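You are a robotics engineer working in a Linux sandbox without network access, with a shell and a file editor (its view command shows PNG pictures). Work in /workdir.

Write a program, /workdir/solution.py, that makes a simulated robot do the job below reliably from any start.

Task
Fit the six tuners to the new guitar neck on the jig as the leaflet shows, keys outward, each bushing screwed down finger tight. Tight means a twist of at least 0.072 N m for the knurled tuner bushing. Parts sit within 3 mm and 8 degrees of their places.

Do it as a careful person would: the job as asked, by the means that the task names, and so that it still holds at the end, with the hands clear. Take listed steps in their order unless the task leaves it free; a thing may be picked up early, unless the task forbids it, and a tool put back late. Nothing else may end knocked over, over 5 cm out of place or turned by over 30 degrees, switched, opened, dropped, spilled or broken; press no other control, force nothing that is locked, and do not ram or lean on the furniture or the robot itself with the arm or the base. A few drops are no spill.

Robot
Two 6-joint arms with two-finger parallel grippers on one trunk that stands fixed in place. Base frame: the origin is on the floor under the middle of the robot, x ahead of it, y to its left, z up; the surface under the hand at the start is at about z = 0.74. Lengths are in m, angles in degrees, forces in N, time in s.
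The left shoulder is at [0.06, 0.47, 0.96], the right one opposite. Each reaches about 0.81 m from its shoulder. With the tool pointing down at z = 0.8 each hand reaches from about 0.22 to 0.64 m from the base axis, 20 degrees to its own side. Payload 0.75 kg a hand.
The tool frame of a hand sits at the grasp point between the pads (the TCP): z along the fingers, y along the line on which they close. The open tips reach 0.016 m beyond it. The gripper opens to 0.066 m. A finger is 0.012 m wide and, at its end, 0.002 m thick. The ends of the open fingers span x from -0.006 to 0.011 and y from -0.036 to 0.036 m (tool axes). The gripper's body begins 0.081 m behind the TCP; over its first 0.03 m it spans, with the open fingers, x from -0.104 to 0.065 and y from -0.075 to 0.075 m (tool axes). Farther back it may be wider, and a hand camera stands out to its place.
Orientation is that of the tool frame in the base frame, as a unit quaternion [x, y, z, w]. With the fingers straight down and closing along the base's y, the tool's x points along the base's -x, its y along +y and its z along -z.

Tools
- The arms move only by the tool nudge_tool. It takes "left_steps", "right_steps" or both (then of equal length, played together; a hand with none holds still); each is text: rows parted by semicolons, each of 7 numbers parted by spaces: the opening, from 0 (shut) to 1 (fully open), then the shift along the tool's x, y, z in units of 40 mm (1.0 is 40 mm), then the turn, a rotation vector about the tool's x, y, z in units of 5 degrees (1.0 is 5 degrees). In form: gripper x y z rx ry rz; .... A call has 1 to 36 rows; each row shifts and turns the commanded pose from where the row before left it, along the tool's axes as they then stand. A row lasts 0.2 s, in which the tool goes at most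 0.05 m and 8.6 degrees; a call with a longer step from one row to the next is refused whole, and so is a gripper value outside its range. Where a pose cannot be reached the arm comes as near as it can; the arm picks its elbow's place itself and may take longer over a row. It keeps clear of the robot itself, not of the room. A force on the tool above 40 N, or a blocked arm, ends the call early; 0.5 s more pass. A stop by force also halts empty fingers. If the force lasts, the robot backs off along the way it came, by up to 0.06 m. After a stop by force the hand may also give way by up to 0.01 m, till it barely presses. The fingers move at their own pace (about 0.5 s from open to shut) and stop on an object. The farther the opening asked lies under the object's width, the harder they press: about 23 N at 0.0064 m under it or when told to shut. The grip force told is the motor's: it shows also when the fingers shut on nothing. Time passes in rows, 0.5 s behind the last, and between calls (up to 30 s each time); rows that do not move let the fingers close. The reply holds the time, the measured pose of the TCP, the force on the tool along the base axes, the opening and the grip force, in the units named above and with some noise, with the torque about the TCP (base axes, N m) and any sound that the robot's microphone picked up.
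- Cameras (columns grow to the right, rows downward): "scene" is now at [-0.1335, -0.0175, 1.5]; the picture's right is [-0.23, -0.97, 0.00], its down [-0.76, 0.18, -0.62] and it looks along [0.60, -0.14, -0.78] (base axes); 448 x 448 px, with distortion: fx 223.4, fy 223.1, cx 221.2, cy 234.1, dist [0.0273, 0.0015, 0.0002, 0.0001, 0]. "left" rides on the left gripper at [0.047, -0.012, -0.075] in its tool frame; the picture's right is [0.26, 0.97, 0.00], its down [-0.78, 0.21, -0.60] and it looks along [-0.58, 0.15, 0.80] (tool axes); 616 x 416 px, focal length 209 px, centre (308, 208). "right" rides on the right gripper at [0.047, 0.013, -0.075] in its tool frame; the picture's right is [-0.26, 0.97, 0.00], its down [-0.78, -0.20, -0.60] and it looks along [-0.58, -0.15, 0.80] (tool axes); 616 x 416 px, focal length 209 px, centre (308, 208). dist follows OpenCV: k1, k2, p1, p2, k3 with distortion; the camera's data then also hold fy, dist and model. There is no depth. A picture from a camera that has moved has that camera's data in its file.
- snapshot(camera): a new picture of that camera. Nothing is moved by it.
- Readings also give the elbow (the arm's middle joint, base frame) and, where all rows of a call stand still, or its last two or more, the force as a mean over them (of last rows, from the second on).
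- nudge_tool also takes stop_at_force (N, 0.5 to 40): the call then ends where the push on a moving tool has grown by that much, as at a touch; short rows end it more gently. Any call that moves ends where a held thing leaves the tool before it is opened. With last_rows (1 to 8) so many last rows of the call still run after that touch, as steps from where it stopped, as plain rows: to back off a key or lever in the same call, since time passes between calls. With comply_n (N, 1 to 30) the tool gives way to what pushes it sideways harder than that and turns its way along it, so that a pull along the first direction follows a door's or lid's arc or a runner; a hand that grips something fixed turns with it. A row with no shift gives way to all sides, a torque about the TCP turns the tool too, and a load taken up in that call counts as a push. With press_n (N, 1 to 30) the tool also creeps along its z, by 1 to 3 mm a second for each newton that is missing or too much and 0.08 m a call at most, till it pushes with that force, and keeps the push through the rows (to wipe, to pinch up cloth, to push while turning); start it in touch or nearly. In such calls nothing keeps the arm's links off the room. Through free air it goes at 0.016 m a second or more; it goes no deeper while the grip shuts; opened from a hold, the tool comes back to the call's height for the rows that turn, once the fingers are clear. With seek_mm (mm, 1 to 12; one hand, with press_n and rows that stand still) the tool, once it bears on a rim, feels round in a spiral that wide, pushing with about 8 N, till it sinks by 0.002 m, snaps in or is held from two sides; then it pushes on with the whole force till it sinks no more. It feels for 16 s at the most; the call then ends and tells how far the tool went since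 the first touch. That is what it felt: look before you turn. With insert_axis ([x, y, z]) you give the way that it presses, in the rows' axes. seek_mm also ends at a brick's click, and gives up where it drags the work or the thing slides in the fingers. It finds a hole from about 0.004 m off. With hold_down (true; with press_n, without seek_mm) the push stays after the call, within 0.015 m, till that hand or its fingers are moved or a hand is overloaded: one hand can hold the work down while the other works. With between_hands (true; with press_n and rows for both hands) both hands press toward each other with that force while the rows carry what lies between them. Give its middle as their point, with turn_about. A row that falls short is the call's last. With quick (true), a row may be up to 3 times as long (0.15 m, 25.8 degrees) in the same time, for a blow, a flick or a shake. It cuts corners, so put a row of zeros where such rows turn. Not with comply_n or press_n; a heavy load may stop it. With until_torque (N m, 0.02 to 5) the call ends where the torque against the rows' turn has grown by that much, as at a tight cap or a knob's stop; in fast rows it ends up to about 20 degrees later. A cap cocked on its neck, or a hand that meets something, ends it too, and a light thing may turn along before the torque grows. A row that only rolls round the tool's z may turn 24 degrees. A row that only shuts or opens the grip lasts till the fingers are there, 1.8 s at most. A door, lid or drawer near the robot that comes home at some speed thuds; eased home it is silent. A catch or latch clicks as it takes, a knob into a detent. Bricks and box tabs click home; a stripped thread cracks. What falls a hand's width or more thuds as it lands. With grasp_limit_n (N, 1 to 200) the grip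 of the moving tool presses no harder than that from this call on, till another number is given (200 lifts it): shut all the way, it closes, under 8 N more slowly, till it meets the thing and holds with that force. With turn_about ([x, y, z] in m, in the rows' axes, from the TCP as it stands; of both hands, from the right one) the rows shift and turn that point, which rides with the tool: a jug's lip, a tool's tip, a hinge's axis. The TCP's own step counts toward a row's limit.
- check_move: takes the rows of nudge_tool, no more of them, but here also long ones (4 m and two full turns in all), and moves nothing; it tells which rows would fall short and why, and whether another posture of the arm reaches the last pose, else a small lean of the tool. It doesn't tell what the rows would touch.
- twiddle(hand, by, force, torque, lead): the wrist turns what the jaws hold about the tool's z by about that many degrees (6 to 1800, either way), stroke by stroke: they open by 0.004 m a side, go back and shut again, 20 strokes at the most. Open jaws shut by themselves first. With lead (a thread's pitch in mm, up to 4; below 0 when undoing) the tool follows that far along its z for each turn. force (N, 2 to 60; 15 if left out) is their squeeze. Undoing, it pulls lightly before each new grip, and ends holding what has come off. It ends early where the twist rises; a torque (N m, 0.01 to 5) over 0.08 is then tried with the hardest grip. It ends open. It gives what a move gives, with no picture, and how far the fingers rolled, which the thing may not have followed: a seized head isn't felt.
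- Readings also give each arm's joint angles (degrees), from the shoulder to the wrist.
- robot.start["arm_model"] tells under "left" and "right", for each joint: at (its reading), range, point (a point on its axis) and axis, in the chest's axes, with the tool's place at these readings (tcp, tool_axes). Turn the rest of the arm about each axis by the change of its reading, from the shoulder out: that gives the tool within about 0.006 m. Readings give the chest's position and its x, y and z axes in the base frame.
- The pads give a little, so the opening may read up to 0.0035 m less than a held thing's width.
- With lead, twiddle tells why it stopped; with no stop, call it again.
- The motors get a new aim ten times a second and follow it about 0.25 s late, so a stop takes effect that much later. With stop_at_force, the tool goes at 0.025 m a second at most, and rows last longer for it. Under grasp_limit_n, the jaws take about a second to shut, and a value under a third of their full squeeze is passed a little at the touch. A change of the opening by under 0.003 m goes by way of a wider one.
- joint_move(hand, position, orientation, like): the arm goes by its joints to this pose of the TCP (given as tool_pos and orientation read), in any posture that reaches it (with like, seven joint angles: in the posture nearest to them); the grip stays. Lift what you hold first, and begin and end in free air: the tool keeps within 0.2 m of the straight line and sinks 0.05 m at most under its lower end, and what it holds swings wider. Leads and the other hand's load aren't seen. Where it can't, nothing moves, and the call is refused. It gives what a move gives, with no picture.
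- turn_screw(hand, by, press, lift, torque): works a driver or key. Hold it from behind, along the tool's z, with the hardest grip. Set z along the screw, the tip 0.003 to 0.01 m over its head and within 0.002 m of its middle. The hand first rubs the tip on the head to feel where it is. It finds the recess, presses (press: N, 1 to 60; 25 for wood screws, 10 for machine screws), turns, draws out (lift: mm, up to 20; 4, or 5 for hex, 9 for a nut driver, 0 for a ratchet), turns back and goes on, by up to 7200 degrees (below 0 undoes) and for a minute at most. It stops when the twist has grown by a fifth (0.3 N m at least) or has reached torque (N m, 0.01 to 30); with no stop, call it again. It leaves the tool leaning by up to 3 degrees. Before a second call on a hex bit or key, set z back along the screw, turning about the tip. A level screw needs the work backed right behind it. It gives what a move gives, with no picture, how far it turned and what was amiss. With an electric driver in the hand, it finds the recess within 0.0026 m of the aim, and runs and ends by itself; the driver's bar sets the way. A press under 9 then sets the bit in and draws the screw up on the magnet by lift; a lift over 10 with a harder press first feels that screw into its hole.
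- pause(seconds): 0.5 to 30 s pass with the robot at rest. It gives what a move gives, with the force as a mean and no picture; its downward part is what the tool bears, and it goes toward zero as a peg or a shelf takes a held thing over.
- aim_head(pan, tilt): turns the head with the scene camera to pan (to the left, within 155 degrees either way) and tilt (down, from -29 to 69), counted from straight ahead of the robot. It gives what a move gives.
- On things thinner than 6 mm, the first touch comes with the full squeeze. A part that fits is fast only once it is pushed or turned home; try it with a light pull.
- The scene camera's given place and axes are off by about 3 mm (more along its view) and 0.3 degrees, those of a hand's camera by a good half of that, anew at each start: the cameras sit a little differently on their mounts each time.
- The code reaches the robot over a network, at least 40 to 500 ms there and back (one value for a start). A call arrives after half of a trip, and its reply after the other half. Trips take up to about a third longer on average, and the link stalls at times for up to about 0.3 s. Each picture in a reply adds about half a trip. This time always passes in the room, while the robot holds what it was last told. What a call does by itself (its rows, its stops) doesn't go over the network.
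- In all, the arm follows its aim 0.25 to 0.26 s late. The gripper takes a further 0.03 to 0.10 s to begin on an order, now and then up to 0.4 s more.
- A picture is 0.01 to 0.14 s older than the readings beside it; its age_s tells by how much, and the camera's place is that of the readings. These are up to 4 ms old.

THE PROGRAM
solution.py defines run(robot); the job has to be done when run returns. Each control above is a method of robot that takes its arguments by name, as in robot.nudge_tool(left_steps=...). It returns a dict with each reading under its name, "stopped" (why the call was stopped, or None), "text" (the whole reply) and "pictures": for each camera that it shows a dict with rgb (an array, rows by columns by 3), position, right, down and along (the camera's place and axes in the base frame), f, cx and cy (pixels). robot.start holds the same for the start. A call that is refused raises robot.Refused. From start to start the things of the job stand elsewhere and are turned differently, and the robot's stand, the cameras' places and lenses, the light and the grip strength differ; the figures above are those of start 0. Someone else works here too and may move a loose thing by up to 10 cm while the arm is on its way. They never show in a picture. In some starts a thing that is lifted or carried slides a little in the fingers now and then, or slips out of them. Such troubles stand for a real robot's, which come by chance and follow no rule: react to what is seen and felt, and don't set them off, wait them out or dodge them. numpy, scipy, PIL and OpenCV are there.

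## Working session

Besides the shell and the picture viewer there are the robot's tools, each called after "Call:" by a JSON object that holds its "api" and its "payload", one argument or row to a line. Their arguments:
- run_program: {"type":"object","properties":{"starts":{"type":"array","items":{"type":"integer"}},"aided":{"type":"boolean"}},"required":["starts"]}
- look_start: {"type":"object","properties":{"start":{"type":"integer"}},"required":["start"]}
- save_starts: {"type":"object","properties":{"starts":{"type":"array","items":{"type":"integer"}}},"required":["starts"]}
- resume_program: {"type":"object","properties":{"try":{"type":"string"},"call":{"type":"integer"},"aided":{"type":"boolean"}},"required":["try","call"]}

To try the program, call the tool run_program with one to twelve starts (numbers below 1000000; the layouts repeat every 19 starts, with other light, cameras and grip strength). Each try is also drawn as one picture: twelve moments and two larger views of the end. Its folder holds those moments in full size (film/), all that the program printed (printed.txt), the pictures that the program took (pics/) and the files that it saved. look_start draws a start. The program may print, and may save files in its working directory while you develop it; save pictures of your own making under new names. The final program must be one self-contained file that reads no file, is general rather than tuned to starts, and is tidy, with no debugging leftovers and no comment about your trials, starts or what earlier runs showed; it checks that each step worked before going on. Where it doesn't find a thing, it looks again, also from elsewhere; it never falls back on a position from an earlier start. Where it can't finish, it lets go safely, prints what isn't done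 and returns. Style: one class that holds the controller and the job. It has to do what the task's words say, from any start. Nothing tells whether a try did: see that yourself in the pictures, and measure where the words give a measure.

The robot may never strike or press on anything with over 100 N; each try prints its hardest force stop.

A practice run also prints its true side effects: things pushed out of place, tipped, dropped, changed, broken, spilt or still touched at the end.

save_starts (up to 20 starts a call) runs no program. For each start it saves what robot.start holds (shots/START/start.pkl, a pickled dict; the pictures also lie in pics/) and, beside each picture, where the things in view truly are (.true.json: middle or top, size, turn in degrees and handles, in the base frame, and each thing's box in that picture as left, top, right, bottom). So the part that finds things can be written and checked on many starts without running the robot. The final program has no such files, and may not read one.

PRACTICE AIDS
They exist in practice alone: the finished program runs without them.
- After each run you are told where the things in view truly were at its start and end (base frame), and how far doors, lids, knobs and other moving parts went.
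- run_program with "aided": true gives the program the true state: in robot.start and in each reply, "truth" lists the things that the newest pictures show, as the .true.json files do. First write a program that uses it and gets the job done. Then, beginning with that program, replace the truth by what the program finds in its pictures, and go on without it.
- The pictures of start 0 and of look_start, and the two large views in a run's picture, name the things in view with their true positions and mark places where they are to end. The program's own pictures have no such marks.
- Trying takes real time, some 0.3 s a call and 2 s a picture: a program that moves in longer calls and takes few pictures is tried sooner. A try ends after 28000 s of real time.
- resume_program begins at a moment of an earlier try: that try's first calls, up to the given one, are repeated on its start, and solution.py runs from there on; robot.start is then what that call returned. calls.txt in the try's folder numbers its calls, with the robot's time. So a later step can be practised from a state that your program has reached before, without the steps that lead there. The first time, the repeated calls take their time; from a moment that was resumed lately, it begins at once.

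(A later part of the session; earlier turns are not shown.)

```bash
cd /workdir; cat src/d_sense.py
```

```text
# ---------------------------------------------------------------- the robot and its job

class Mishap(Exception):
    """A step that went wrong."""


class Defeat(Exception):
    """One mishap too many."""


SLOTS = dict(left=slice(0, 52), right=slice(52, 104), jig=slice(104, 110), board=slice(110, 116), neck=slice(116, 122))
GOOD_FIT, PART_FIT, FINGER_FIT = 0.42, 0.47, 0.75
SEAT_FIT = dict(tuner=0.47, post=0.38, head=0.47)
SURE_FIT = dict(tuner=0.53, bushing=0.68)
NEAR = (5, 3, 2, 2)
EASY_ROUTE, REGRASP, SLANT = 3.0, 1.5, 0.7
ARC_STEP, SQUEEZE = 7 * DEG, 32
USUAL_PLACES = dict(board=(0.45, 0.2, TABLE), jig=(0.55, -0.2, TABLE), neck=(0.4, 0.1, TABLE + NECK_REST * MM))
FIRST_LOOKS = (("right", "jig", (-70, 130), 0.36, 0), ("right", "jig", (0, 215), 0.2, 50), ("right", "neck", (0, -230), 0.26, -30),
               ("right", "board", (-70, -100), 0.24, 70), ("left", "board", (0, -60), 0.38, 0), ("left", "jig", (0, 215), 0.24, -50),
               ("left", "board", (90, -10), 0.26, 0), ("left", "board", (0, 90), 0.26, 60), ("left", "board", (-100, 20), 0.26, 0),
               ("left", "board", (-30, -90), 0.26, -70))
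FIRST_SPREAD = np.diag(np.r_[ARM_SPREAD, ARM_SPREAD, [0] * 18] ** 2)


class TunerFitter:
    def __init__(self, robot):
        self.robot, self.reply = robot, robot.start
        self.generator = np.random.default_rng(0)
        self.state, self.spread = np.zeros(len(FIRST_SPREAD)), FIRST_SPREAD.copy()
        self.surfaces = {name: surface_points(SHAPES[name], self.generator) for name in LANDMARKS}
        self.origins, self.parts, self.arms, self.stand, self.search = {}, [], {}, None, None
        self.oriented = self.neck_laid = self.inspected = False
        self.setbacks, self.patience = 0, 40
        for hand in HANDS:
            joints = read_joints(self.reply, hand)
            mount = inverse(forward(hand, joints)[0]) @ make_view(self.reply["pictures"][hand]).pose
            self.arms[hand] = Record(mount=mount, anchor=joints, aim=joints, bias=np.zeros(6), sure=False, arrivals=0,
                                     opening=FULL_OPENING, held=None, parked=False, watching=False)

    # ------------------------------------------------------------ where things truly are

    def joints(self, hand):
        return read_joints(self.reply, hand)

    def tool_at(self, hand, joints):
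        """The true pose of a tool at these readings, and its step per error of the arm."""
        errors = self.state[SLOTS[hand]].copy()
        errors[LOCAL_TERMS] *= nearness(joints, self.arms[hand].anchor)
        true, step, rates = error_model(hand, joints, errors)
        return stepped(forward(hand, true)[0], step), rates

    def tool(self, hand):
        return self.tool_at(hand, self.joints(hand))[0]

    def readings_for(self, hand, tool):
        """The joint readings at which a tool truly has this pose."""
        joints = backward(hand, tool)
        if np.isnan(joints).any():
            joints = backward(hand, shifted(tool, -0.03 * unit(tool[:3, 3] - SHOULDER[hand])))
        for _ in range(5):
            if not np.isfinite(joints).all():
                break
            joints = joints + np.linalg.solve(jacobian(hand, joints), step_to(self.tool_at(hand, joints)[0], tool))
        return joints

    def pose(self, name):
        return stepped(self.origins[name], self.state[SLOTS[name]])

    def expect(self, name, pose, spread):
        """Forgets where a landmark was and takes it to be at a pose, within a covariance."""
        slot = SLOTS[name]
        self.origins[name], self.state[slot] = pose, 0
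        self.spread[slot], self.spread[:, slot] = 0, 0
        self.doubt(name, spread)

    def doubt(self, name, spread):
        """Allows for a landmark having moved."""
        self.spread[SLOTS[name], SLOTS[name]] += spread

    def jostle(self, shift):
        """Allows for the jig having been pushed a little, with all that lies on it."""
        pivot, steps = carry(self.pose("jig"), [0, 0.2, 0]), np.zeros((len(self.state), 6))
        for name in ("jig", "neck")[:1 + self.neck_laid]:
            steps[SLOTS[name]] = lever(self.pose(name)[:3, 3] - pivot)
        self.spread += steps @ np.diag([shift, shift, 0, 0, 0, shift / 0.35]) ** 2 @ steps.T

    # ------------------------------------------------------------ looking

    def look(self, camera):
        """Takes a picture and learns from it where the camera and the landmarks are."""
        view = self.snapshot(camera)
        self.register(view)
        return view

    def snapshot(self, camera):
        view = make_view(self.robot.snapshot(camera=camera)["pictures"][camera])
        view.camera = camera
        if camera in HANDS:
            view.joints = backward(camera, view.pose @ inverse(self.arms[camera].mount))
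            view.fingers, view.held = finger_shape(self.reply[camera + "_width"]), self.arms[camera].held
            self.locate(view)
            paint(view.hidden, view, view.fingers.blocks, view.tool, 1, grow=4)
        for hand in HANDS:
            if hand != camera:
                paint(view.hidden, view, *arm_blocks(hand, self.tool(hand), self.joints(hand)), 1, grow=4)
        return view

    def locate(self, view):
        """Sets a view's pose from the present estimate, with its steps per term of the estimate."""
        view.steps, view.mount_steps = np.zeros((2, 6, len(self.state)))
        if view.camera == "scene":
            return
        slot = SLOTS[view.camera]
        view.tool, rates = self.tool_at(view.camera, view.joints)
        view.pose = view.tool @ stepped(self.arms[view.camera].mount, self.state[slot][MOUNT_TERMS])
        view.mount_steps[:, slot][:, MOUNT_TERMS] = np.kron(np.eye(2), view.tool[:3, :3])
        view.steps[:, slot] = lever(view.pose[:3, 3] - view.tool[:3, 3]) @ rates
        view.steps += view.mount_steps

    def landmark_steps(self, view, name):
        """How a landmark steps against a camera, about that camera, per term of the estimate."""
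        steps = -view.steps
        steps[:, SLOTS[name]] += lever(view.pose[:3, 3] - self.pose(name)[:3, 3])
        return steps

    def cover(self, view, name):
        """The pixels in which other things hide a landmark."""
        hidden = view.hidden.copy()
        for part in self.parts:
            paint(hidden, view, SHAPES[self.bare(part)].blocks, self.place_of(part), 1, grow=2)
        if name != "neck" and "neck" in self.origins:
            paint(hidden, view, SHAPES["neck"].blocks, self.pose("neck"), 1, grow=3)
        return hidden

    def register(self, view):
        """Updates the estimate from the fingers and the landmarks in a view."""
        self.drift(view.camera, view.joints)
        view.agreement = {}
        if not view.held:
            fit, *estimate = max((self.track(view, "fingers", self.state, reaches) for reaches in (NEAR, (14, 9, *NEAR))), key=FIRST)
            view.agreement["fingers"] = fit
            if fit > FINGER_FIT:
                self.state, self.spread = estimate
        for name in sorted(self.origins, key=lambda name: -self.showing(view, name)):
            if self.showing(view, name) > 0.03:
                self.register_landmark(view, name)
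        self.locate(view)

    def register_landmark(self, view, name):
        """Fits the estimate to a landmark; if it is not where expected, allows for its having moved."""
        state, spread = self.state, self.spread.copy()
        view.cover = self.cover(view, name)
        best = self.track(view, name, self.match(view, name) if self.blur(view, name) > 2.5 else state)
        if best[0] is not None and best[0] < 0.65 and not (name == "jig" and self.pockets_covered()):
            if name == "neck" and self.neck_laid:
                self.jostle(8 * MM)
            else:
                self.doubt(name, sliding(8, 1.5))
            again = self.track(view, name, self.match(view, name))
            if again[0] is not None and again[0] > best[0] + 0.1:
                best = again
        if best[0] is not None:
            view.agreement[name] = best[0]
        self.state, self.spread = best[1:] if view.agreement.get(name, 0) > GOOD_FIT else (state, spread)

    def track(self, view, name, guess, reaches=NEAR):
        """How well the edges of a landmark or the fingers can be fitted, and the estimate that follows."""
        before, self.state = self.state, guess
        for reach in reaches:
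            self.locate(view)
            if name == "fingers":
                body, pose, hidden, steps = view.fingers, view.tool, 0 * view.hidden, -view.mount_steps
            else:
                body, pose, hidden, steps = SHAPES[name], self.pose(name), view.cover, self.landmark_steps(view, name)
            eye = view.pose[:3, 3]
            found = find_edges(view, outline(body, carry(inverse(pose), eye)), pose, reach, hidden)
            rows = edge_rows(found, eye)
            weighted = rows.T * edge_weights(found, reach)
            information = weighted @ rows
            gain = self.spread @ steps.T @ inverse(np.eye(6) + information @ steps @ self.spread @ steps.T)
            self.state = before + gain @ (weighted @ found.misses + information @ steps @ (self.state - before))
        after, self.state = self.state, before
        spread = self.spread - gain @ information @ steps @ self.spread
        return agreement(found) if len(found.misses) >= 20 else None, after, (spread + spread.T) / 2

    def match(self, view, name):
        """An estimate, within its doubt, that lays a landmark on its colours and its edges."""
        self.locate(view)
        pose, eye, steps = self.pose(name), view.pose[:3, 3], self.landmark_steps(view, name)
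        edges = outline(SHAPES[name], carry(inverse(pose), eye))
        surface, stuff = self.surfaces[name]
        points = carry(pose, np.vstack([edges.points, surface]))
        kinds = np.r_[edge_directions(view, edges, pose), 8 + stuff]
        pixels = project(view, points)
        chosen = np.flatnonzero((abs(pixels - view.centre) < view.centre + 20).all(1))
        chosen = self.generator.permutation(chosen)[:600]
        doubt = steps @ self.spread @ steps.T + 1e-12 * np.eye(6)
        step = hunt([(view, self.maps(view), kinds[chosen], points[chosen])], eye, doubt, self.generator)
        return self.state + self.spread @ steps.T @ np.linalg.solve(doubt, step)

    def drift(self, hand, joints):
        """Lets the local part of an arm's errors fade as the arm leaves the posture of its last picture."""
        kept = nearness(joints, self.arms[hand].anchor)
        terms = np.arange(len(self.state))[SLOTS[hand]][LOCAL_TERMS]
        self.state[terms] *= kept
        self.spread[terms] *= kept
        self.spread[:, terms] *= kept
        self.spread[terms, terms] += (1.02 - kept ** 2) * ARM_SPREAD[LOCAL_TERMS] ** 2
        self.arms[hand].anchor = joints

    def showing(self, view, name):
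        """The share of a landmark's edges that lie in a view."""
        self.locate(view)
        return shows(view, project(view, carry(self.pose(name), SHAPES[name].points))).mean()

    def blur(self, view, name):
        """By how many pixels a landmark may lie off its expected place in a view."""
        self.locate(view)
        points = carry(self.pose(name), self.generator.permutation(SHAPES[name].points))
        arms = points[shows(view, project(view, points))] - view.pose[:3, 3]
        steps = self.landmark_steps(view, name)
        spread = steps @ self.spread @ steps.T
        angles = [np.trace(lever(arm)[:3] @ spread @ lever(arm)[:3].T) / (arm @ arm) for arm in arms[:12]]
        return view.focal * np.sqrt(np.mean(angles)) if angles else 0

    def grey(self, view):
        """The tones of the bare table in a view."""
        pixels = project(view, lattice(np.arange(0.28, 0.7, 0.008), np.arange(-0.5, 0.5, 0.008), [TABLE]))
        shades = tones(sample(view.image, np.vstack([view.centre, pixels[shows(view, pixels)]])[None])[0])
        middle = np.array([0, 0, np.median(shades[:, 2])])
        for width in (0.2, 0.12, 0.08, 0.06):
            weights = np.exp(-0.5 * (((shades - middle) / (width, width, 0.5)) ** 2).sum(1)) + 1e-9
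            middle = weights @ shades / weights.sum()
        return middle

    def maps(self, view):
        """A view's maps of edges in eight directions, followed by those of the materials."""
        if not hasattr(view, "maps"):
            view.maps = np.vstack([2 * edge_maps(view), likeness(view, self.grey(view))])
        return view.maps

    def seek_landmark(self, view, name, guess, shift, twist):
        """Searches a scene view widely for a landmark that lies level."""
        surface, stuff = self.surfaces[name]
        points = carry(guess, surface)
        pivot, spread = points.mean(0), np.diag([*shift, 0, 0, 0, twist]) ** 2
        step = hunt([(view, self.maps(view), 8 + stuff, points)], pivot, spread, self.generator)
        self.expect(name, shifted(swung(guess, step[3:], pivot), step[:3]), sliding(12, 3))
        view.cover = view.hidden
        self.state = self.track(view, name, self.match(view, name))[1]
        self.expect(name, self.pose(name), sliding(8, 0.8))

    def overview(self):
        """A picture from the head's camera with the arms out of the way; after mishaps, from a new angle."""
        for hand in HANDS:
            self.park(hand)
        if self.setbacks > 1:
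            self.order("aim_head", pan=self.generator.uniform(-25, 0), tilt=self.generator.uniform(48, 58))
        return self.snapshot("scene")
```

```bash
cd /workdir; cat src/e_move.py src/f_parts.py
```

```text
    # ------------------------------------------------------------ moving

    def order(self, control, **arguments):
        try:
            self.reply = getattr(self.robot, control)(**arguments)
        except self.robot.Refused as refusal:
            raise Mishap(f"the robot refused a move: {refusal}") from refusal
        return self.reply

    def play(self, hand, commands, opening=None, **options):
        """Moves the fingers, then the arm through commanded postures; tells whether it came to their end."""
        arm = self.arms[hand]
        if opening is not None and opening != arm.opening:
            arm.opening, commands = opening, [arm.aim, *commands]
        poses = np.array([forward(hand, joints)[0] for joints in [arm.aim, *commands]])
        rows = [" ".join(f"{value:.6f}" for value in (arm.opening / FULL_OPENING, *step[:3, 3] / ROW_SHIFT,
                                                      *turn_vector(step[:3, :3]) / ROW_TURN))
                for step in inverse(poses[:-1]) @ poses[1:]]
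        for first in range(0, len(rows), MOST_ROWS):
            reply = self.order("nudge_tool", **{hand + "_steps": ";".join(rows[first:first + MOST_ROWS])}, **options)
            if reply["stopped"] or "short" in reply["text"]:
                self.lose_aim(hand)
                return False
        arm.aim = commands[-1]
        return True

    def lose_aim(self, hand):
        """Guesses the command after a call that has changed it in its own way."""
        arm, joints = self.arms[hand], self.joints(hand)
        arm.aim, arm.sure = joints - slack(hand, joints)[0] - arm.bias, False

    def command(self, hand, joints):
        """Commands a posture by a joint move, which is more exact than rows and makes the command known."""
        if not np.isfinite(joints).all():
            raise Mishap("a pose is out of reach")
        pose = forward(hand, joints)[0]
        self.order("joint_move", hand=hand, position=pose[:3, 3].tolist(), orientation=quaternion(pose[:3, :3]).tolist(),
                   like=np.insert(joints * JOINT_SIGNS[hand] / DEG, 2, 0).tolist())
        self.arms[hand].aim, self.arms[hand].sure = joints, True
        if self.reply["stopped"]:
            self.lose_aim(hand)

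    def jump(self, hand, joints):
        self.command(hand, joints - slack(hand, joints)[0] - self.arms[hand].bias)

    def follow(self, hand, postures, **options):
        """Moves through postures, commanding beyond each by what sag and friction take away."""
        if not np.isfinite(postures).all():
            raise Mishap("a pose is out of reach")
        arm, last, commands = self.arms[hand], self.joints(hand), []
        sag, friction = slack(hand, last)
        lead = (arm.aim - last + sag + arm.bias) / friction
        for joints in postures:
            lead = np.clip(lead + (joints - last) / (0.05 * DEG), -1, 1)
            sag, friction = slack(hand, joints)
            commands += in_rows(hand, (commands or [arm.aim])[-1], joints - sag - arm.bias + lead * friction)
            last = joints
        return self.play(hand, commands, **options)

    def line(self, hand, start, goal, pace):
        """The postures along a straight line between two tool poses, a pace apart."""
        step = step_to(start, goal)
        count = int(max(np.linalg.norm(step[:3]) / pace, np.linalg.norm(step[3:]) / (6 * DEG))) + 1
        return [self.readings_for(hand, stepped(start, step * (k + 1) / count)) for k in range(count)]

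    def glide(self, hand, goal, pace=20 * MM, **options):
        return self.follow(hand, self.line(hand, self.tool(hand), goal, pace), **options)

    def rise(self, hand, height):
        tool = self.tool(hand)
        return self.glide(hand, shifted(tool, height * upward(tool)))

    def grip(self, hand, opening, **options):
        """Moves the fingers alone and waits for them."""
        return self.play(hand, [self.arms[hand].aim], min(opening, FULL_OPENING), **options)

    def arrive(self, hand, goal, via=None, **options):
        """Comes down on a pose with every joint running against its friction, and learns from the miss."""
        arm, joints = self.arms[hand], self.readings_for(hand, goal)
        way = self.readings_for(hand, shifted(goal, 7 * MM * upward(goal))) - joints
        sag, friction = slack(hand, joints)
        way, lead = np.copysign(np.maximum(abs(way), 0.2 * DEG), way), np.copysign(friction, way)
        if via is None:
            self.jump(hand, joints + way + lead)
        else:
            self.follow(hand, via + [joints + way], **options)
        self.jump(hand, joints - lead)
        miss = self.tool(hand)[:3, 3] - goal[:3, 3]
        arm.arrivals += 1
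        gain = max(0.9 / arm.arrivals, 0.4) * arm.sure
        arm.bias[:3] += np.clip(gain * np.linalg.solve(jacobian(hand, joints)[:3, :3], miss), -0.6 * DEG, 0.6 * DEG)
        arm.bias = np.clip(arm.bias, -1.5 * DEG, 1.5 * DEG)
        return miss

    def settle(self, hand, goal, tolerance):
        """Arrives at a pose again and again, till it is met closely enough."""
        for attempt in range(5):
            if np.linalg.norm(self.arrive(hand, goal) * (1, 1, 0.4)) < tolerance * (1 + attempt / 4):
                break

    def sink(self, hand, depth):
        """Lowers the command from where the tool is, so that it presses lightly on what it meets."""
        tool = self.tool(hand)
        lower = self.readings_for(hand, shifted(tool, -depth * upward(tool)))
        self.command(hand, self.arms[hand].aim + lower - self.joints(hand))

    def lowest(self, hand, tool):
        """The height of the lowest point of a hand and of what it holds."""
        held, corners = self.arms[hand].held, [GRIPPERS[hand].corners, finger_shape(self.arms[hand].opening).corners]
        if held:
            corners.append(carry(held.grip, SHAPES[held.kind].corners))
        return carry(tool, np.vstack(corners))[:, 2].min()

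    def aloft(self, hand, tool):
        """A tool pose raised, if need be, above everything on the table."""
        return shifted(tool, max(SAFE_HEIGHT - self.lowest(hand, tool), 0) * UP)

    def travel(self, hand, goal, opening=None):
        """Goes up, across and down to a tool pose; the other arm makes way first."""
        other = HANDS[hand == "left"]
        if not self.arms[other].parked and not self.arms[other].watching:
            self.park(other)
        self.arms[hand].parked, self.arms[hand].watching, self.arms[hand].arrivals = False, False, 0
        self.cross(hand, goal, opening)

    def cross(self, hand, goal, opening=None):
        held = self.arms[hand].held
        for _ in range(3):
            if not self.arms[hand].sure:
                self.glide(hand, self.aloft(hand, self.tool(hand)))
                self.jump(hand, self.joints(hand))
            start = self.tool(hand)
            up, over = self.aloft(hand, start), self.aloft(hand, goal)
            postures = self.line(hand, start, up, 30 * MM)
            for joints in in_rows(hand, postures[-1], self.readings_for(hand, over), 0.85):
                tool = self.tool_at(hand, joints)[0]
                lift = max(SAFE_HEIGHT - self.lowest(hand, tool), 0) / distance(tool[:2, 3], SHOULDER[hand][:2])
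                postures.append(joints - [0, lift, 0, 0, 0, 0])
            if self.follow(hand, postures + self.line(hand, over, goal, 20 * MM), opening=opening):
                return
            if held:
                self.check_hold(hand)
        raise Mishap("the way is blocked")

    def park(self, hand):
        self.cross(hand, frame(leaning(0, 0), SHOULDER[hand] + PARKING))
        self.arms[hand].parked, self.arms[hand].watching = True, False

    def holds(self, hand):
        return self.reply[hand + "_width"] > 0.4 * PINCH_WIDTH[self.arms[hand].held.kind]

    def check_hold(self, hand):
        if not self.holds(hand):
            raise Mishap(f"the {self.arms[hand].held.kind} has slipped out")

    # ------------------------------------------------------------ the small parts

    def place_of(self, part):
        """Where a part is now, be it loose, held or fitted."""
        for hand, arm in self.arms.items():
            if arm.held is part:
                return self.tool(hand) @ part.grip
        return part.pose if part.seat is None else self.seat_pose(part.kind, part.seat)

    def seat_pose(self, kind, seat):
        """Where a tuner or a bushing belongs."""
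        x, y = POCKETS[seat]
        return self.pose("jig") @ frame(about(2, np.pi * (x < 0)), np.array([x, y, JIG_TOP + SEAT_HEIGHT[kind]]) * MM)

    def neck_seat(self):
        return self.pose("jig") @ frame(origin=np.array([0, POCKETS[0][1], NECK_REST]) * MM)

    def pockets_covered(self):
        return distance(self.pose("neck")[:2, 3], self.neck_seat()[:2, 3]) < 0.085

    def bare(self, part):
        """The name of the shape that shows of a part: once it is fitted, the neck hides some of it."""
        if part.seat is None or not self.pockets_covered():
            return part.kind
        return "post" if part.kind == "tuner" else "head"

    def screen(self, view, point, part=None):
        """Marks the pixels in which the fingers, or parts other than one, may hide what lies at a point."""
        view.cover, eye = view.hidden.copy(), view.pose[:3, 3]
        for other in self.parts:
            if other is not part and distance(self.place_of(other)[:3, 3], eye) < distance(point, eye) + 0.02:
                paint(view.cover, view, SHAPES[self.bare(other)].blocks, self.place_of(other), 1, grow=1)

    def clue(self, view, kind, pose):
        """A view with its maps, and the directions and places of the edges that a part shows in it."""
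        edges = outline(SHAPES[kind], carry(inverse(pose), view.pose[:3, 3]))
        return view, self.maps(view), edge_directions(view, edges, pose), carry(pose, edges.points)

    def match_part(self, views, kind, pose, spread, starts=2):
        """The pose of a part, within a covariance, that fits some views best, and its fit."""
        step = hunt([self.clue(view, kind, pose) for view in views], pose[:3, 3], spread, self.generator)
        return max((fit_shape(views, SHAPES[kind], pose, spread, reaches, start)
                    for start, reaches in ((step, (3, 2, 2)), (0 * step, (5, 3, 2, 2)))[:starts]), key=SECOND)

    def range_part(self, views, kind, pose, eye, floor):
        """Slides a pose along the sight line from an eye to where it rests on the floor and suits the views."""
        shifts = np.arange(-30, 31)[:, None] * MM * unit(carry(pose, SHAPES[kind].corners.mean(0)) - eye)
        scores = -0.012 * np.minimum(abs(clearance(kind, shifted(pose, shifts), floor)), 12 * MM) / MM
        for view, maps, ways, points in (self.clue(view, kind, pose) for view in views):
            scores += maps[ways, pixel_indices(view, frame(origin=shifts), points)].mean(1)
        return shifted(pose, shifts[scores.argmax()])

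    def rest_part(self, views, kind, pose, floor):
        """Fits a part that rests on something near a pose, standing flat if it can; gives its pose and its fit."""
        options = [(pose, looseness((2, 2, 2), (4, 4, 4)), 0)]
        if len(views) == 1:
            options.append((pose, looseness((1.5, 1.5, 1), (1, 1, 1)), 0.05))
        if askew(pose) < 22 * DEG:
            options.append((levelled(kind, pose, floor), looseness((2.5, 2.5, 0.5), (0.3, 0.3, 5)), 0.06 if len(views) > 1 else 0.09))
        results = []
        for start, spread, bonus in options:
            pose, fit = self.match_part(views, kind, start, spread)
            if len(views) > 1:
                fit = np.mean([fit_shape([view], SHAPES[kind], pose, looseness([0.6] * 3, [0.5] * 3), (2, 2, 2))[1] for view in views])
            results.append((pose, fit + bonus - misplacement(kind, pose, floor)))
        return max(results, key=SECOND)

    def recognise(self, views, kind, point):
        """The pose of a part near a point that explains some views best, and its fit."""
        floor, tries = self.terrain(parts=False), []
        point = np.r_[point[:2], floor[cells(point + np.c_[ring(12 * MM), np.zeros(16)])].mean() + 9 * MM]
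        for view in views:
            for pose in guesses(view, kind, point, 6):
                pose = self.range_part(views, kind, pose, view.pose[:3, 3], floor)
                pose, fit = self.match_part(views, kind, pose, looseness((2, 2, 2), (6, 6, 6)), 1)
                tries.append((pose, fit - misplacement(kind, pose, floor)))
        return max((self.rest_part(views, kind, pose, floor) for pose, _ in sorted(tries, key=lambda result: -result[1])[:3]),
                   key=SECOND)

    def measure_grip(self, hand, view, doubt):
        """Measures how a part sits in the fingers, which hold its axis between them."""
        part = self.arms[hand].held
        pinch, axis = carry(part.grip, PINCH_POINT[part.kind]), part.grip[:3, 2]
        flat = unit(axis * (1, 0, 1))
        grip = shifted(swung(part.grip, np.cross(axis, flat), pinch), (0, -pinch[1], 0))
        pose = view.tool @ grip
        axes = view.tool[:3, :3] @ np.c_[np.cross((0, 1, 0), flat), (0, 1, 0), flat]
        spread = looseness((doubt, 0.25, doubt), (1, 2.5 * doubt, 2.5 * doubt), axes, pose[:3, :3] @ PINCH_POINT[part.kind])
        view.cover = np.zeros_like(view.hidden)
        paint(view.cover, view, view.fingers.blocks, view.tool, 1, grow=1)
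        pose, fit = self.match_part([view], part.kind, pose, spread)
        if fit > PART_FIT:
            part.grip = inverse(view.tool) @ pose
        return fit
```

```bash
cd /workdir; cat src/g_plan.py
```

```text
    # ------------------------------------------------------------ planning

    def things(self):
        """The shapes and poses of the landmarks and of the parts."""
        return [(SHAPES[name], self.pose(name)) for name in LANDMARKS] + [(SHAPES[part.kind], self.place_of(part)) for part in self.parts]

    def terrain(self, without=None, parts=True):
        """A map of the heights of all that stands on the table, a millimetre to a cell."""
        things = [(SHAPES[name], self.pose(name)) for name in LANDMARKS] + [(SHAPES["stand"], self.stand)]
        things += [(SHAPES[part.kind], self.place_of(part)) for part in self.parts if parts and part is not without]
        things.append((SHAPES["leaflet"], self.pose("jig")))
        heights = np.full(MAP_SIZE, TABLE, np.float32)
        for corners in sorted((carry(pose, item.corners) for body, pose in things for item in body.blocks),
                              key=lambda corners: corners[:, 2].max()):
            cv2.fillConvexPoly(heights, cv2.convexHull(np.stack(cells(corners)[::-1], 1)), float(corners[:, 2].max()))
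        return cv2.dilate(heights, np.ones((4, 4)))

    def rough_readings(self, hand, tools):
        errors = self.state[SLOTS[hand]]
        return backward(hand, shifted(tools, -errors[FRAME_TERMS][:3])) - errors[:6]

    def strain(self, hand, tools):
        """How awkward tool poses are for an arm; endless where it cannot take them."""
        costs = np.full(tools.shape[:-2], np.inf)
        lean = np.pi - tilt(tools)
        likely = lean < 62 * DEG
        joints = self.rough_readings(hand, tools[likely])
        room = np.minimum(leeway(joints), leeway(self.rough_readings(hand, shifted(tools[likely], 0.05 * UP))))
        awkward = (0.5 * (lean[likely] / (45 * DEG)) ** 2 + np.exp(-room / (4 * DEG))
                   + 2 * np.exp(-(joints[:, 2] - 37 * DEG) / (10 * DEG)) + 0.15 * (joints[:, 5] / np.pi * 2) ** 2
                   + 0.5 * np.maximum(tools[likely][:, 2, 0], 0) + 4 * tools[likely][:, 2, 1] ** 2)
        costs[likely] = np.where((room > 0) & (abs(tools[likely][:, 2, 1]) < 0.45), awkward, np.inf)
        return costs

    def tightness(self, hand, tools, opening, terrain):
        """How near tool poses bring a hand to the terrain; endless where it would touch."""
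        points, margins = hand_points(hand, opening)
        costs = np.zeros(len(tools))
        for first in range(0, len(tools), 200):
            places = carry(tools[first:first + 200], points)
            gaps = (places[..., 2] - terrain[cells(places)] - margins).min(1)
            costs[first:first + 200] = np.where(gaps > -0.3 * MM, 0.7 * np.exp(-abs(gaps) / (3 * MM)), np.inf)
        return costs

    def ease(self, kind, pose, grasps, terrain=None):
        """For each hand and grasp, the cost of its best turn at a part's pose, and which turn that is."""
        tools = pose @ grasps
        costs = np.array([self.strain(hand, tools) for hand in HANDS])
        for hand, row in zip(HANDS, costs):
            able = np.isfinite(row)
            if terrain is not None and able.any():
                row[able] += self.tightness(hand, tools[able], PINCH_WIDTH[kind] + GRIP_MARGIN, terrain)
        return costs.min(2), costs.argmin(2)

    def clear_spots(self, kind, terrain):
        """Level places with room for a part: some in reach of both arms, and some in easy reach of each."""
        uneven = cv2.morphologyEx(terrain, cv2.MORPH_GRADIENT, np.ones((3, 3))) > 0.5 * MM
        spots = carry(self.pose("jig"), lattice(np.arange(-0.23, 0.1, 0.01), np.arange(0.05, 0.7, 0.01), [0]))
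        spots[:, 2], room = terrain[cells(spots)], cv2.distanceTransform(np.uint8(~uneven), cv2.DIST_L2, 5)[cells(spots)] * MM
        fit = (room > STOP_ROOM[kind]) & (spots[:, 2] < TABLE + (JIG_TOP + 1) * MM)
        spots, cramp = spots[fit], 3 * np.maximum(STOP_ROOM[kind] + 20 * MM - room[fit], 0)
        reaches, chosen = np.array([distance(spots[:, :2], SHOULDER[hand][:2]) for hand in HANDS]), []
        for scores, count in ((reaches.max(0), 4), (abs(reaches[0] - 0.43), 2), (abs(reaches[1] - 0.43), 1)):
            apart = (spot for spot in spots[np.argsort(scores + cramp)] if clear_of(spot, chosen, 0.045))
            for spot in islice(apart, count):
                chosen.append(spot)
        return chosen

    def stops(self, part, terrain):
        """Where a part can be left on the way: for each stop its pose at rest, then others from which it drops into that."""
        rests, now = [np.eye(3)], self.place_of(part) if part.pose is None else part.pose
        if tilt(now) > 60 * DEG:
            rests += [now[:3, :3]] + [about(1, 90 * DEG)] * (part.kind == "bushing")
        stops, spots = [], self.clear_spots(part.kind, terrain)
        for rest in rests:
            slants = [np.eye(3)]
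            if tilt(now) > 60 * DEG and part.kind == "tuner" and rest[2, 2] == 1:
                slants += [about(axis, angle * DEG) for axis in (0, 1) for angle in (-20, 20)]
            if part.kind == "bushing" and abs(rest[2, 2]) < 0.01:
                slants += [about(1, angle * DEG) for angle in (-15, 15)]
            turns = np.arange(1 if part.kind == "bushing" and abs(rest[2, 2]) > 0.9 else 24) * 15 * DEG
            poses = grounded(part.kind, frame(about(2, turns)[:, None] @ rest @ np.array(slants)))
            stops += [stop for spot in spots for stop in shifted(poses, spot)]
        return stops

    def route(self, part, goal, holder=None, direct=False):
        """The first leg of the easiest way to bring a part to its goal: hand, grasp, and where to set it down."""
        kind, terrain = part.kind, self.terrain(part)
        grasps = GRASPS[kind].poses
        extra = GRASPS[kind].costs + self.generator.uniform(0, 0.4 * min(self.setbacks, 3), len(grasps))
        if holder:
            own = frame(about(2, np.arange(grasps.shape[1]) * 15 * DEG)) @ inverse(part.grip)
            grasps, extra = np.vstack([grasps, own[None]]), np.r_[extra, -REGRASP / 2]
            first, turns = np.full((2, len(grasps)), np.inf), np.zeros((2, len(grasps)), int)
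            first[HANDS.index(holder), -1], terrain = 0, terrain - 1.5 * MM
        else:
            first, turns = self.ease(kind, part.pose, grasps, terrain)

        def tables(stop, terrain=None):
            costs = np.array([self.ease(kind, pose, grasps, terrain)[0].ravel() for pose in stop])
            return np.minimum(costs[0], costs.min(0) + SLANT), costs[0]

        stops, checked, extra, first = [goal[None]], {0}, np.tile(extra, 2), first.ravel()
        unseen = np.tile(UNSEEN[kind] * np.maximum(grasps[:, 0, 2, 0] - 0.1, 0), 2)
        both = [tables(stops[0], terrain) + unseen]
        if (first + both[0][0] + extra).min() > EASY_ROUTE and not direct:
            stops += self.stops(part, terrain)
            both += [tables(stop) for stop in stops[1:]]
        put, take = np.swapaxes(both, 0, 1)
        while True:
            remaining = np.r_[0, np.full(len(stops) - 1, np.inf)]
            for _ in range(4):
                onward = (put + remaining[:, None]).min(0) + extra
                remaining[1:] = (take[1:] + onward).min(1) + REGRASP
            if not np.isfinite((first + onward).min()):
                raise Mishap(f"there is no way to take a {kind} to its place")
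            lead = np.argmin(first + onward)
            way = [np.argmin(put[:, lead] + remaining)]
            while way[-1] and len(way) < 5:
                way.append(np.argmin(put[:, np.argmin(take[way[-1]] + onward)] + remaining))
            if checked.issuperset(way):
                break
            for stop in set(way) - checked:
                put[stop], take[stop] = tables(stops[stop], terrain)
                checked.add(stop)
        (side, index), stop = divmod(lead, len(grasps)), stops[way[0]]
        costs, there = np.array([self.ease(kind, pose, grasps[index:index + 1], terrain) for pose in stop])[:, :, side, 0].T
        slant = np.argmin(costs + SLANT * (np.arange(len(stop)) > 0))
        return Record(hand=HANDS[side], grasp=grasps[index, turns[side, index]], legs=len(way), rest=stop[0],
                      tool=stop[slant] @ grasps[index, int(there[slant])], cost=(first + onward).min())

    def stroke_arc(self, part):
        """The hand and the tool poses, in a bushing's seat, of the easiest clockwise stroke on it."""
        terrain, seat, choices = self.terrain(part), self.seat_pose("bushing", part.seat), []
        headings = np.arange(0, -540, -ARC_STEP / DEG) * DEG
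        for lean in np.array([0, 12, 22, 30, 37, 43, 48, 53, -12, -22, -30, -37]) * DEG:
            aside = np.full(len(headings), np.clip(lean / (8 * DEG), -3.8, 3.8))
            depth = (2.4 - (5 - abs(aside)) * abs(np.sin(lean))) / np.cos(lean)
            arc = pinch("bushing", headings, lean, aside, depth)
            for hand in HANDS:
                costs = self.strain(hand, seat @ arc)
                able = np.isfinite(costs)
                costs[able] += self.tightness(hand, seat @ arc[able], PINCH_WIDTH["bushing"] + GRIP_MARGIN, terrain)
                for steps in (24, 20, 16, 13, 11, 9, 8, 7, 6, 5, 4, 3, 2):
                    worst = np.lib.stride_tricks.sliding_window_view(costs, steps + 1).max(1)
                    choices.append((worst.min() + 10 / steps, hand, arc[worst.argmin():][:steps + 1]))
        cost, hand, arc = min(choices, key=FIRST)
        if not np.isfinite(cost):
            raise Mishap("there is no room to turn a bushing")
        return hand, arc

    def vantage(self, hands, target, reach, sight, heading):
        """The hand and the tool pose from which a point is best seen from a distance, about along a sight line."""
        headings, leans, farther = lattice(np.arange(-180, 180, 15) * DEG, np.arange(-30, 61, 10) * DEG, (1, 1.2, 1.45, 1.8)).T
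        terrain, choices = np.maximum(self.terrain(), TABLE + 50 * MM), []
        for hand in hands:
            mount = self.arms[hand].mount
            spots = carry(mount, reach * farther[:, None] * unit(np.array([0, -0.55, 1])))
            tools = frame(leaning(headings, leans), target) @ frame(origin=-spots)
            lines = unit(target - carry(tools, mount[:3, 3]))
            costs = self.strain(hand, tools) + 8 * (1 - lines @ unit(sight)) + 3 * (farther - 1) + self.arms[hand].parked
            if heading is not None:
                costs += 2 * (1 - np.cos(headings - heading))
            best = np.argsort(costs)[:400]
            costs = costs[best] + self.tightness(hand, shifted(tools[best], -10 * MM * UP), FULL_OPENING, terrain)
            choices.append((costs.min(), hand, tools[best[costs.argmin()]]))
        cost, hand, tool = min(choices, key=FIRST)
        if not np.isfinite(cost):
            raise Mishap("a place is out of sight")
        return hand, tool

    def look_at(self, target, reach, sight=-UP, hands=HANDS, heading=None):
        hand, tool = self.vantage(hands, target, reach, sight, heading)
        self.travel(hand, tool, FULL_OPENING)
        view = self.look(hand)
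        self.scan(view)
        return view
```

```bash
cd /workdir; sed -n 1,290p src/h_job.py
```

```text
    # ------------------------------------------------------------ searching

    def get_bearings(self):
        """Finds the jig, the board and the neck, and calibrates both arms on them."""
        if not self.parts:
            self.state, self.spread = np.zeros(len(FIRST_SPREAD)), FIRST_SPREAD.copy()
        view, sightings = self.overview(), Counter()
        for name, middle in USUAL_PLACES.items():
            self.seek_landmark(view, name, frame(origin=middle), (0.07, 0.11), 7 * DEG)
        self.forget(self.pose("board")[:3, 3])
        for hand, name, spot, reach, heading in FIRST_LOOKS:
            self.stand = self.pose("neck")
            view = self.look_at(carry(self.pose(name), np.r_[spot, 10] * MM), reach, hands=[hand], heading=heading * DEG)
            sightings.update(name for name, fit in view.agreement.items() if fit > 0.55)
        for name in LANDMARKS:
            if sightings[name] < 3:
                raise Mishap(f"the {name} is not found")
        self.oriented = True
        self.find_parts("tuner", "bushing")

    def forget(self, near):
        """Begins the search anew, from a place outward."""
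        odd, seen = np.zeros((2,) + SEARCH_GRID.shape[:2])
        self.search = Record(odd=odd, seen=seen, near=near, leads=[], spots=[])

    def ground(self):
        """A grid of points just over the surfaces on which parts may lie."""
        points = carry(self.pose("jig"), SEARCH_GRID)
        points[..., 2] = self.terrain(parts=False)[cells(points)] + 7 * MM
        return points

    def scan(self, view):
        """Adds what stands out in a view to the search, leaving out the things that are known."""
        known, neck, points = view.hidden.copy(), 0 * view.hidden, self.ground()
        for body, pose in self.things():
            paint(known, view, [item for item in body.blocks + body.patches if np.ptp(item.corners, axis=0).max() < 38 * MM],
                  pose, 1, grow=2)
        paint(neck, view, SHAPES["neck"].blocks, self.pose("neck"), 1)
        odd, seen = oddness(view, points, known)
        seen *= shows(view, project(view, points), neck) | (points[..., 2] > TABLE + 45 * MM)
        self.search.odd += odd * seen
        self.search.seen += seen

    def follow_lead(self):
        """Inspects the place that stands out most, or else looks where it has not; tells whether either is left."""
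        search, points = self.search, self.ground()
        known = [carry(self.place_of(part), item.corners.mean(0)) for part in self.parts for item in SHAPES[part.kind].blocks]
        likely = np.interp(points[..., 2] - TABLE, [0.03, 0.045, 0.065, 0.066], [1, 0.5, 0.5, 0])
        scores = cv2.GaussianBlur(search.odd / (search.seen + 5) * likely, (0, 0), 3) * clear_of(points, known + search.leads, 15 * MM)
        blind = points[(cv2.blur(search.seen, (15, 15)) < 5) & (likely > 0) & clear_of(points, search.spots, 40 * MM)]
        if scores.max() > (0.24 if len(blind) else 0.12):
            search.leads.append(points.reshape(-1, 3)[scores.argmax()])
            self.inspect(search.leads[-1])
        elif len(blind):
            search.spots.append(blind[distance(blind, search.near).argmin()])
            self.look_at(search.spots[-1], 0.24, self.generator.normal(size=3) * 0.2 - UP)
        else:
            return False
        return True

    def inspect(self, point):
        """Looks at a place closely from two sides, and notes the part that lies there."""
        view = self.look_at(point, 0.13)
        views = [view, self.look_at(point, 0.13, unit((point - SHOULDER[view.camera]) * (1, 1, 0)) - UP, [view.camera])]
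        for view in views:
            self.screen(view, point)
        pose, fit, kind = max(((*self.recognise(views, kind, point), kind) for kind in SURE_FIT), key=SECOND)
        middles = [carry(self.place_of(part), MIDDLE[part.kind]) for part in self.parts]
        if fit > SURE_FIT[kind] and all(distance(carry(pose, MIDDLE[kind]), middle) > 10 * MM for middle in middles):
            self.parts.append(Record(kind=kind, pose=pose, seat=self.seat_at(kind, pose), tight=False))

    def seat_at(self, kind, pose):
        """The seat, if any, in which a part sits when it has this pose."""
        for seat in range(len(POCKETS)):
            place = self.seat_pose(kind, seat)
            step = step_to(place if kind == "tuner" else spun_like(place, pose), pose)
            if np.hypot(*step[:2]) < 3 * MM and step[2] < SEAT_SLACK[kind] and np.linalg.norm(step[3:]) < 8 * DEG:
                return seat
        return None

    def find_parts(self, *kinds):
        """Searches till six parts of these kinds are known, going over the table twice at most."""
        rounds = 0
        while rounds < 2 and any(sum(part.kind == kind for part in self.parts) < len(POCKETS) for kind in kinds):
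            try:
                if not self.follow_lead():
                    self.forget(self.search.near)
                    rounds += 1
            except Mishap as mishap:
                self.complain(mishap)

    def lose(self, part):
        """Gives up what is known of a part and looks again where it was."""
        place = carry(self.place_of(part), MIDDLE[part.kind])
        self.parts = [other for other in self.parts if other is not part]
        for arm in self.arms.values():
            arm.held = None if arm.held is part else arm.held
        self.forget(place)

    # ------------------------------------------------------------ handling the small parts

    def hover(self, hand, tool):
        """A pose back from a grasp, from which the camera sees the part between the open fingers."""
        tools = shifted(tool, 25 * MM * (UP - tool[:3, 2]) + np.arange(0, 0.1, 0.005)[:, None] * UP)
        return tools[np.isfinite(self.tightness(hand, shifted(tools, -5 * MM * UP), FULL_OPENING, self.terrain())).argmax()]

    def sight(self, hand, part):
        """Measures a loose part anew from where the hand is, and tells how far that has moved it."""
        view, before = self.look(hand), part.pose
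        self.screen(view, before[:3, 3], part)
        pose, fit = self.rest_part([view], part.kind, before, self.terrain(parts=False))
        if fit < SURE_FIT[part.kind]:
            self.lose(part)
            raise Mishap(f"a {part.kind} is not where it was")
        part.pose = spun_like(pose, before) if part.kind == "bushing" else pose
        return distance(*(carry(pose, SHAPES[part.kind].corners) for pose in (before, part.pose))).max()

    def pick(self, part, leg, goal):
        """Takes a part from where it lies, and tells with which hand."""
        for _ in range(3):
            self.travel(leg.hand, self.hover(leg.hand, part.pose @ leg.grasp), FULL_OPENING)
            if self.sight(leg.hand, part) < 4 * MM:
                break
            leg = self.route(part, goal)
        hand, tool, width = leg.hand, part.pose @ leg.grasp, PINCH_WIDTH[part.kind]
        self.grip(hand, width + GRIP_MARGIN)
        self.settle(hand, shifted(tool, 9 * MM * upward(tool)), 0.9 * MM)
        self.sink(hand, (self.tool(hand) - tool)[:3, 3] @ upward(tool) - 1.2 * MM)
        self.grip(hand, 0, grasp_limit_n=200)
        part.grip, self.arms[hand].held = inverse(self.tool(hand)) @ part.pose, part
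        if abs(self.reply[hand + "_width"] - width) > 3 * MM:
            self.release(hand)
            self.lose(part)
            raise Mishap(f"the fingers missed a {part.kind}")
        self.rise(hand, 22 * MM)
        self.check_grip(hand, 2)
        return hand

    def check_grip(self, hand, doubt):
        """Makes sure by touch and by sight that a part is held, measures how, and gives the view."""
        self.check_hold(hand)
        view = self.look(hand)
        if all(self.measure_grip(hand, view, doubt * factor) < PART_FIT for factor in (1, 2.5, 4)):
            raise Mishap(f"the {self.arms[hand].held.kind} does not sit in the fingers as it should")
        return view

    def release(self, hand):
        part, opening = self.arms[hand].held, self.reply[hand + "_width"] + GRIP_MARGIN
        part.pose, self.arms[hand].held = self.place_of(part), None
        self.grip(hand, opening)
        self.rise(hand, 30 * MM)

    def lower(self, hand, floor):
        """Sets down what a hand holds, from just over a floor, and lets go."""
        part, tool = self.arms[hand].held, self.tool(hand)
        gap = min(clearance(part.kind, self.place_of(part), floor), self.lowest(hand, tool) - floor[cells(tool[:3, 3])])
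        self.arrive(hand, shifted(tool, (4 * MM - gap) * UP))
        self.sink(hand, self.tool(hand)[2, 3] - tool[2, 3] + gap + 1 * MM)
        self.release(hand)

    def set_down(self, hand, leg):
        """Leaves a part at a stop on its way, to take it again in another grasp."""
        part = self.arms[hand].held
        self.travel(hand, shifted(leg.tool, 15 * MM * UP))
        self.check_grip(hand, 1)
        self.lower(hand, self.terrain(part))
        part.pose = shifted(leg.rest, (carry(part.pose, MIDDLE[part.kind]) - carry(leg.rest, MIDDLE[part.kind])) * (1, 1, 0))

    def put_aside(self, hand):
        """Frees a hand after a mishap: what it still holds is set down in a clear place."""
        part = self.arms[hand].held
        if self.holds(hand):
            floor, tool = self.terrain(part), self.tool(hand)
            spots = self.clear_spots(part.kind, floor)
            height = tool[2, 3] - self.lowest(hand, tool) + 20 * MM
            tools = np.array([frame(about(2, angle * DEG) @ tool[:3, :3], spot + height * UP)
                              for spot in spots for angle in range(-90, 91, 30)])
            self.travel(hand, tools[self.strain(hand, tools).argmin()])
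            self.lower(hand, floor)
        self.lose(part)

    def choose(self, kind, goal):
        """The loose part that is easiest to bring to a goal, and the first leg of its way."""
        self.find_parts(kind)
        loose = [part for part in self.parts if part.kind == kind and part.seat is None]
        for direct in (True, False):
            options = []
            for part in loose:
                with suppress(Mishap):
                    options.append((part, self.route(part, goal, direct=direct)))
            best = min(options, key=lambda option: option[1].cost, default=None)
            if best and (best[1].cost < EASY_ROUTE + REGRASP or not direct):
                return best
        for part in loose:
            self.lose(part)
        raise Mishap(f"no {kind} is within reach")

    def fit_one(self, kind, seat):
        """Brings a part into a seat, setting it down on the way where the grasp or the hand has to change."""
        goal = shifted(self.seat_pose(kind, seat), RELEASE_HEIGHT[kind] * UP)
        part, leg = self.choose(kind, goal)
        for _ in range(6):
            hand = self.pick(part, leg, goal)
            leg = self.route(part, goal, hand)
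            if leg.legs == 1:
                return self.insert(hand, leg.tool, seat)
            self.set_down(hand, leg)
            leg = self.route(part, goal)
        raise Mishap(f"a {kind} gets no nearer to its place")

    def insert(self, hand, tool, seat):
        """Lowers a tuner into its pocket or a bushing on to its post, trying again where it sits on the rim."""
        part = self.arms[hand].held
        kind = part.kind

        def over(height):
            pose = self.seat_pose(kind, seat)
            return shifted(spun_like(pose, tool @ part.grip) if kind == "bushing" else pose, height * UP) @ inverse(part.grip)

        def height():
            return (self.place_of(part) - self.seat_pose(kind, seat))[2, 3]

        rim = RIM_HEIGHT[kind]
        self.travel(hand, over(rim + 11 * MM))
        for attempt in range(8):
            if max(self.check_grip(hand, 1).agreement.get(name, 0) for name in ("jig", "neck")) < 0.35:
                self.oriented = self.neck_laid
                raise Mishap("the jig is not where it was")
            aside = np.r_[self.generator.normal(size=2), 0] * 0.15 * MM * max(attempt - 1, 0)
            self.settle(hand, shifted(over(rim + 3.5 * MM), aside), AIM[kind])
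            self.sink(hand, height() - rim + 5.5 * MM)
            self.jostle(0.3 * MM)
            self.check_hold(hand)
            self.measure_grip(hand, self.look(hand), 1)
            if height() < rim - 1.6 * MM:
                break
            self.rise(hand, 11 * MM)
        else:
            raise Mishap(f"a {kind} does not go in")
        while height() > RELEASE_HEIGHT[kind] + 2 * MM and attempt < 12:
            self.sink(hand, min(height() - RELEASE_HEIGHT[kind], 7 * MM))
            attempt += 1
        self.release(hand)
        part.seat = seat
        self.grip(hand, FULL_OPENING)
        self.check_seat(part, self.look(hand))

    def seated(self, part, view):
        """The pose in which a view shows a fitted part, if it shows it in its seat."""
        place, name = self.seat_pose(part.kind, part.seat), self.bare(part)
        self.screen(view, place[:3, 3], part)
        height, shifts, twists = SEAT_PLAY[name]
        pose, fit = self.match_part([view], name, shifted(place, height * MM * UP), looseness(shifts, twists))
        self.last_seated = pose, fit
        return pose if fit > SEAT_FIT[name] and self.seat_at(part.kind, pose) == part.seat else None

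    def check_seat(self, part, view):
        """Makes sure that a part sits in its place, from a view or else from two closer ones, and gives its pose."""
        pose, point = self.seated(part, view), carry(self.place_of(part), MIDDLE[part.kind])
        for sight in (-UP, unit(point - SHOULDER[view.camera]) - UP):
            if pose is None:
                pose = self.seated(part, self.look_at(point, 0.13, sight))
        if pose is None:
            self.lose(part)
            raise Mishap(f"a {part.kind} does not sit in its place")
        return pose

    def fitted(self, kind):
        """The parts of a kind that sit in their seats, by seat."""
        return {part.seat: part for part in self.parts if part.kind == kind and part.seat is not None}

    def check_seats(self, kind, view):
        for part in self.fitted(kind).values():
            self.check_seat(part, view)

    # ------------------------------------------------------------ the neck

    def neck_errors(self, goal):
        """How far the neck's head and heel are from where a pose puts them."""
        return carry(self.pose("neck"), NECK_ENDS) - carry(goal, NECK_ENDS)

    def watch_neck(self, doubt):
        """Measures with both cameras how the neck lies in the fingers."""
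        neck, tool = self.arms["right"].held, self.tool("right")
        pose = tool @ neck.grip
        self.check_hold("right")
        for slide in (doubt, 3 * doubt + 2, 12):
            self.expect("neck", pose, looseness((0.6, slide, slide), (0.5 * slide, 0.5, 0.2), pose[:3, :3], pose[:3, :3] @ NECK_BALANCE))
            if min(self.look(hand).agreement.get("neck", 1) for hand in HANDS[::-1]) > 0.55:
```

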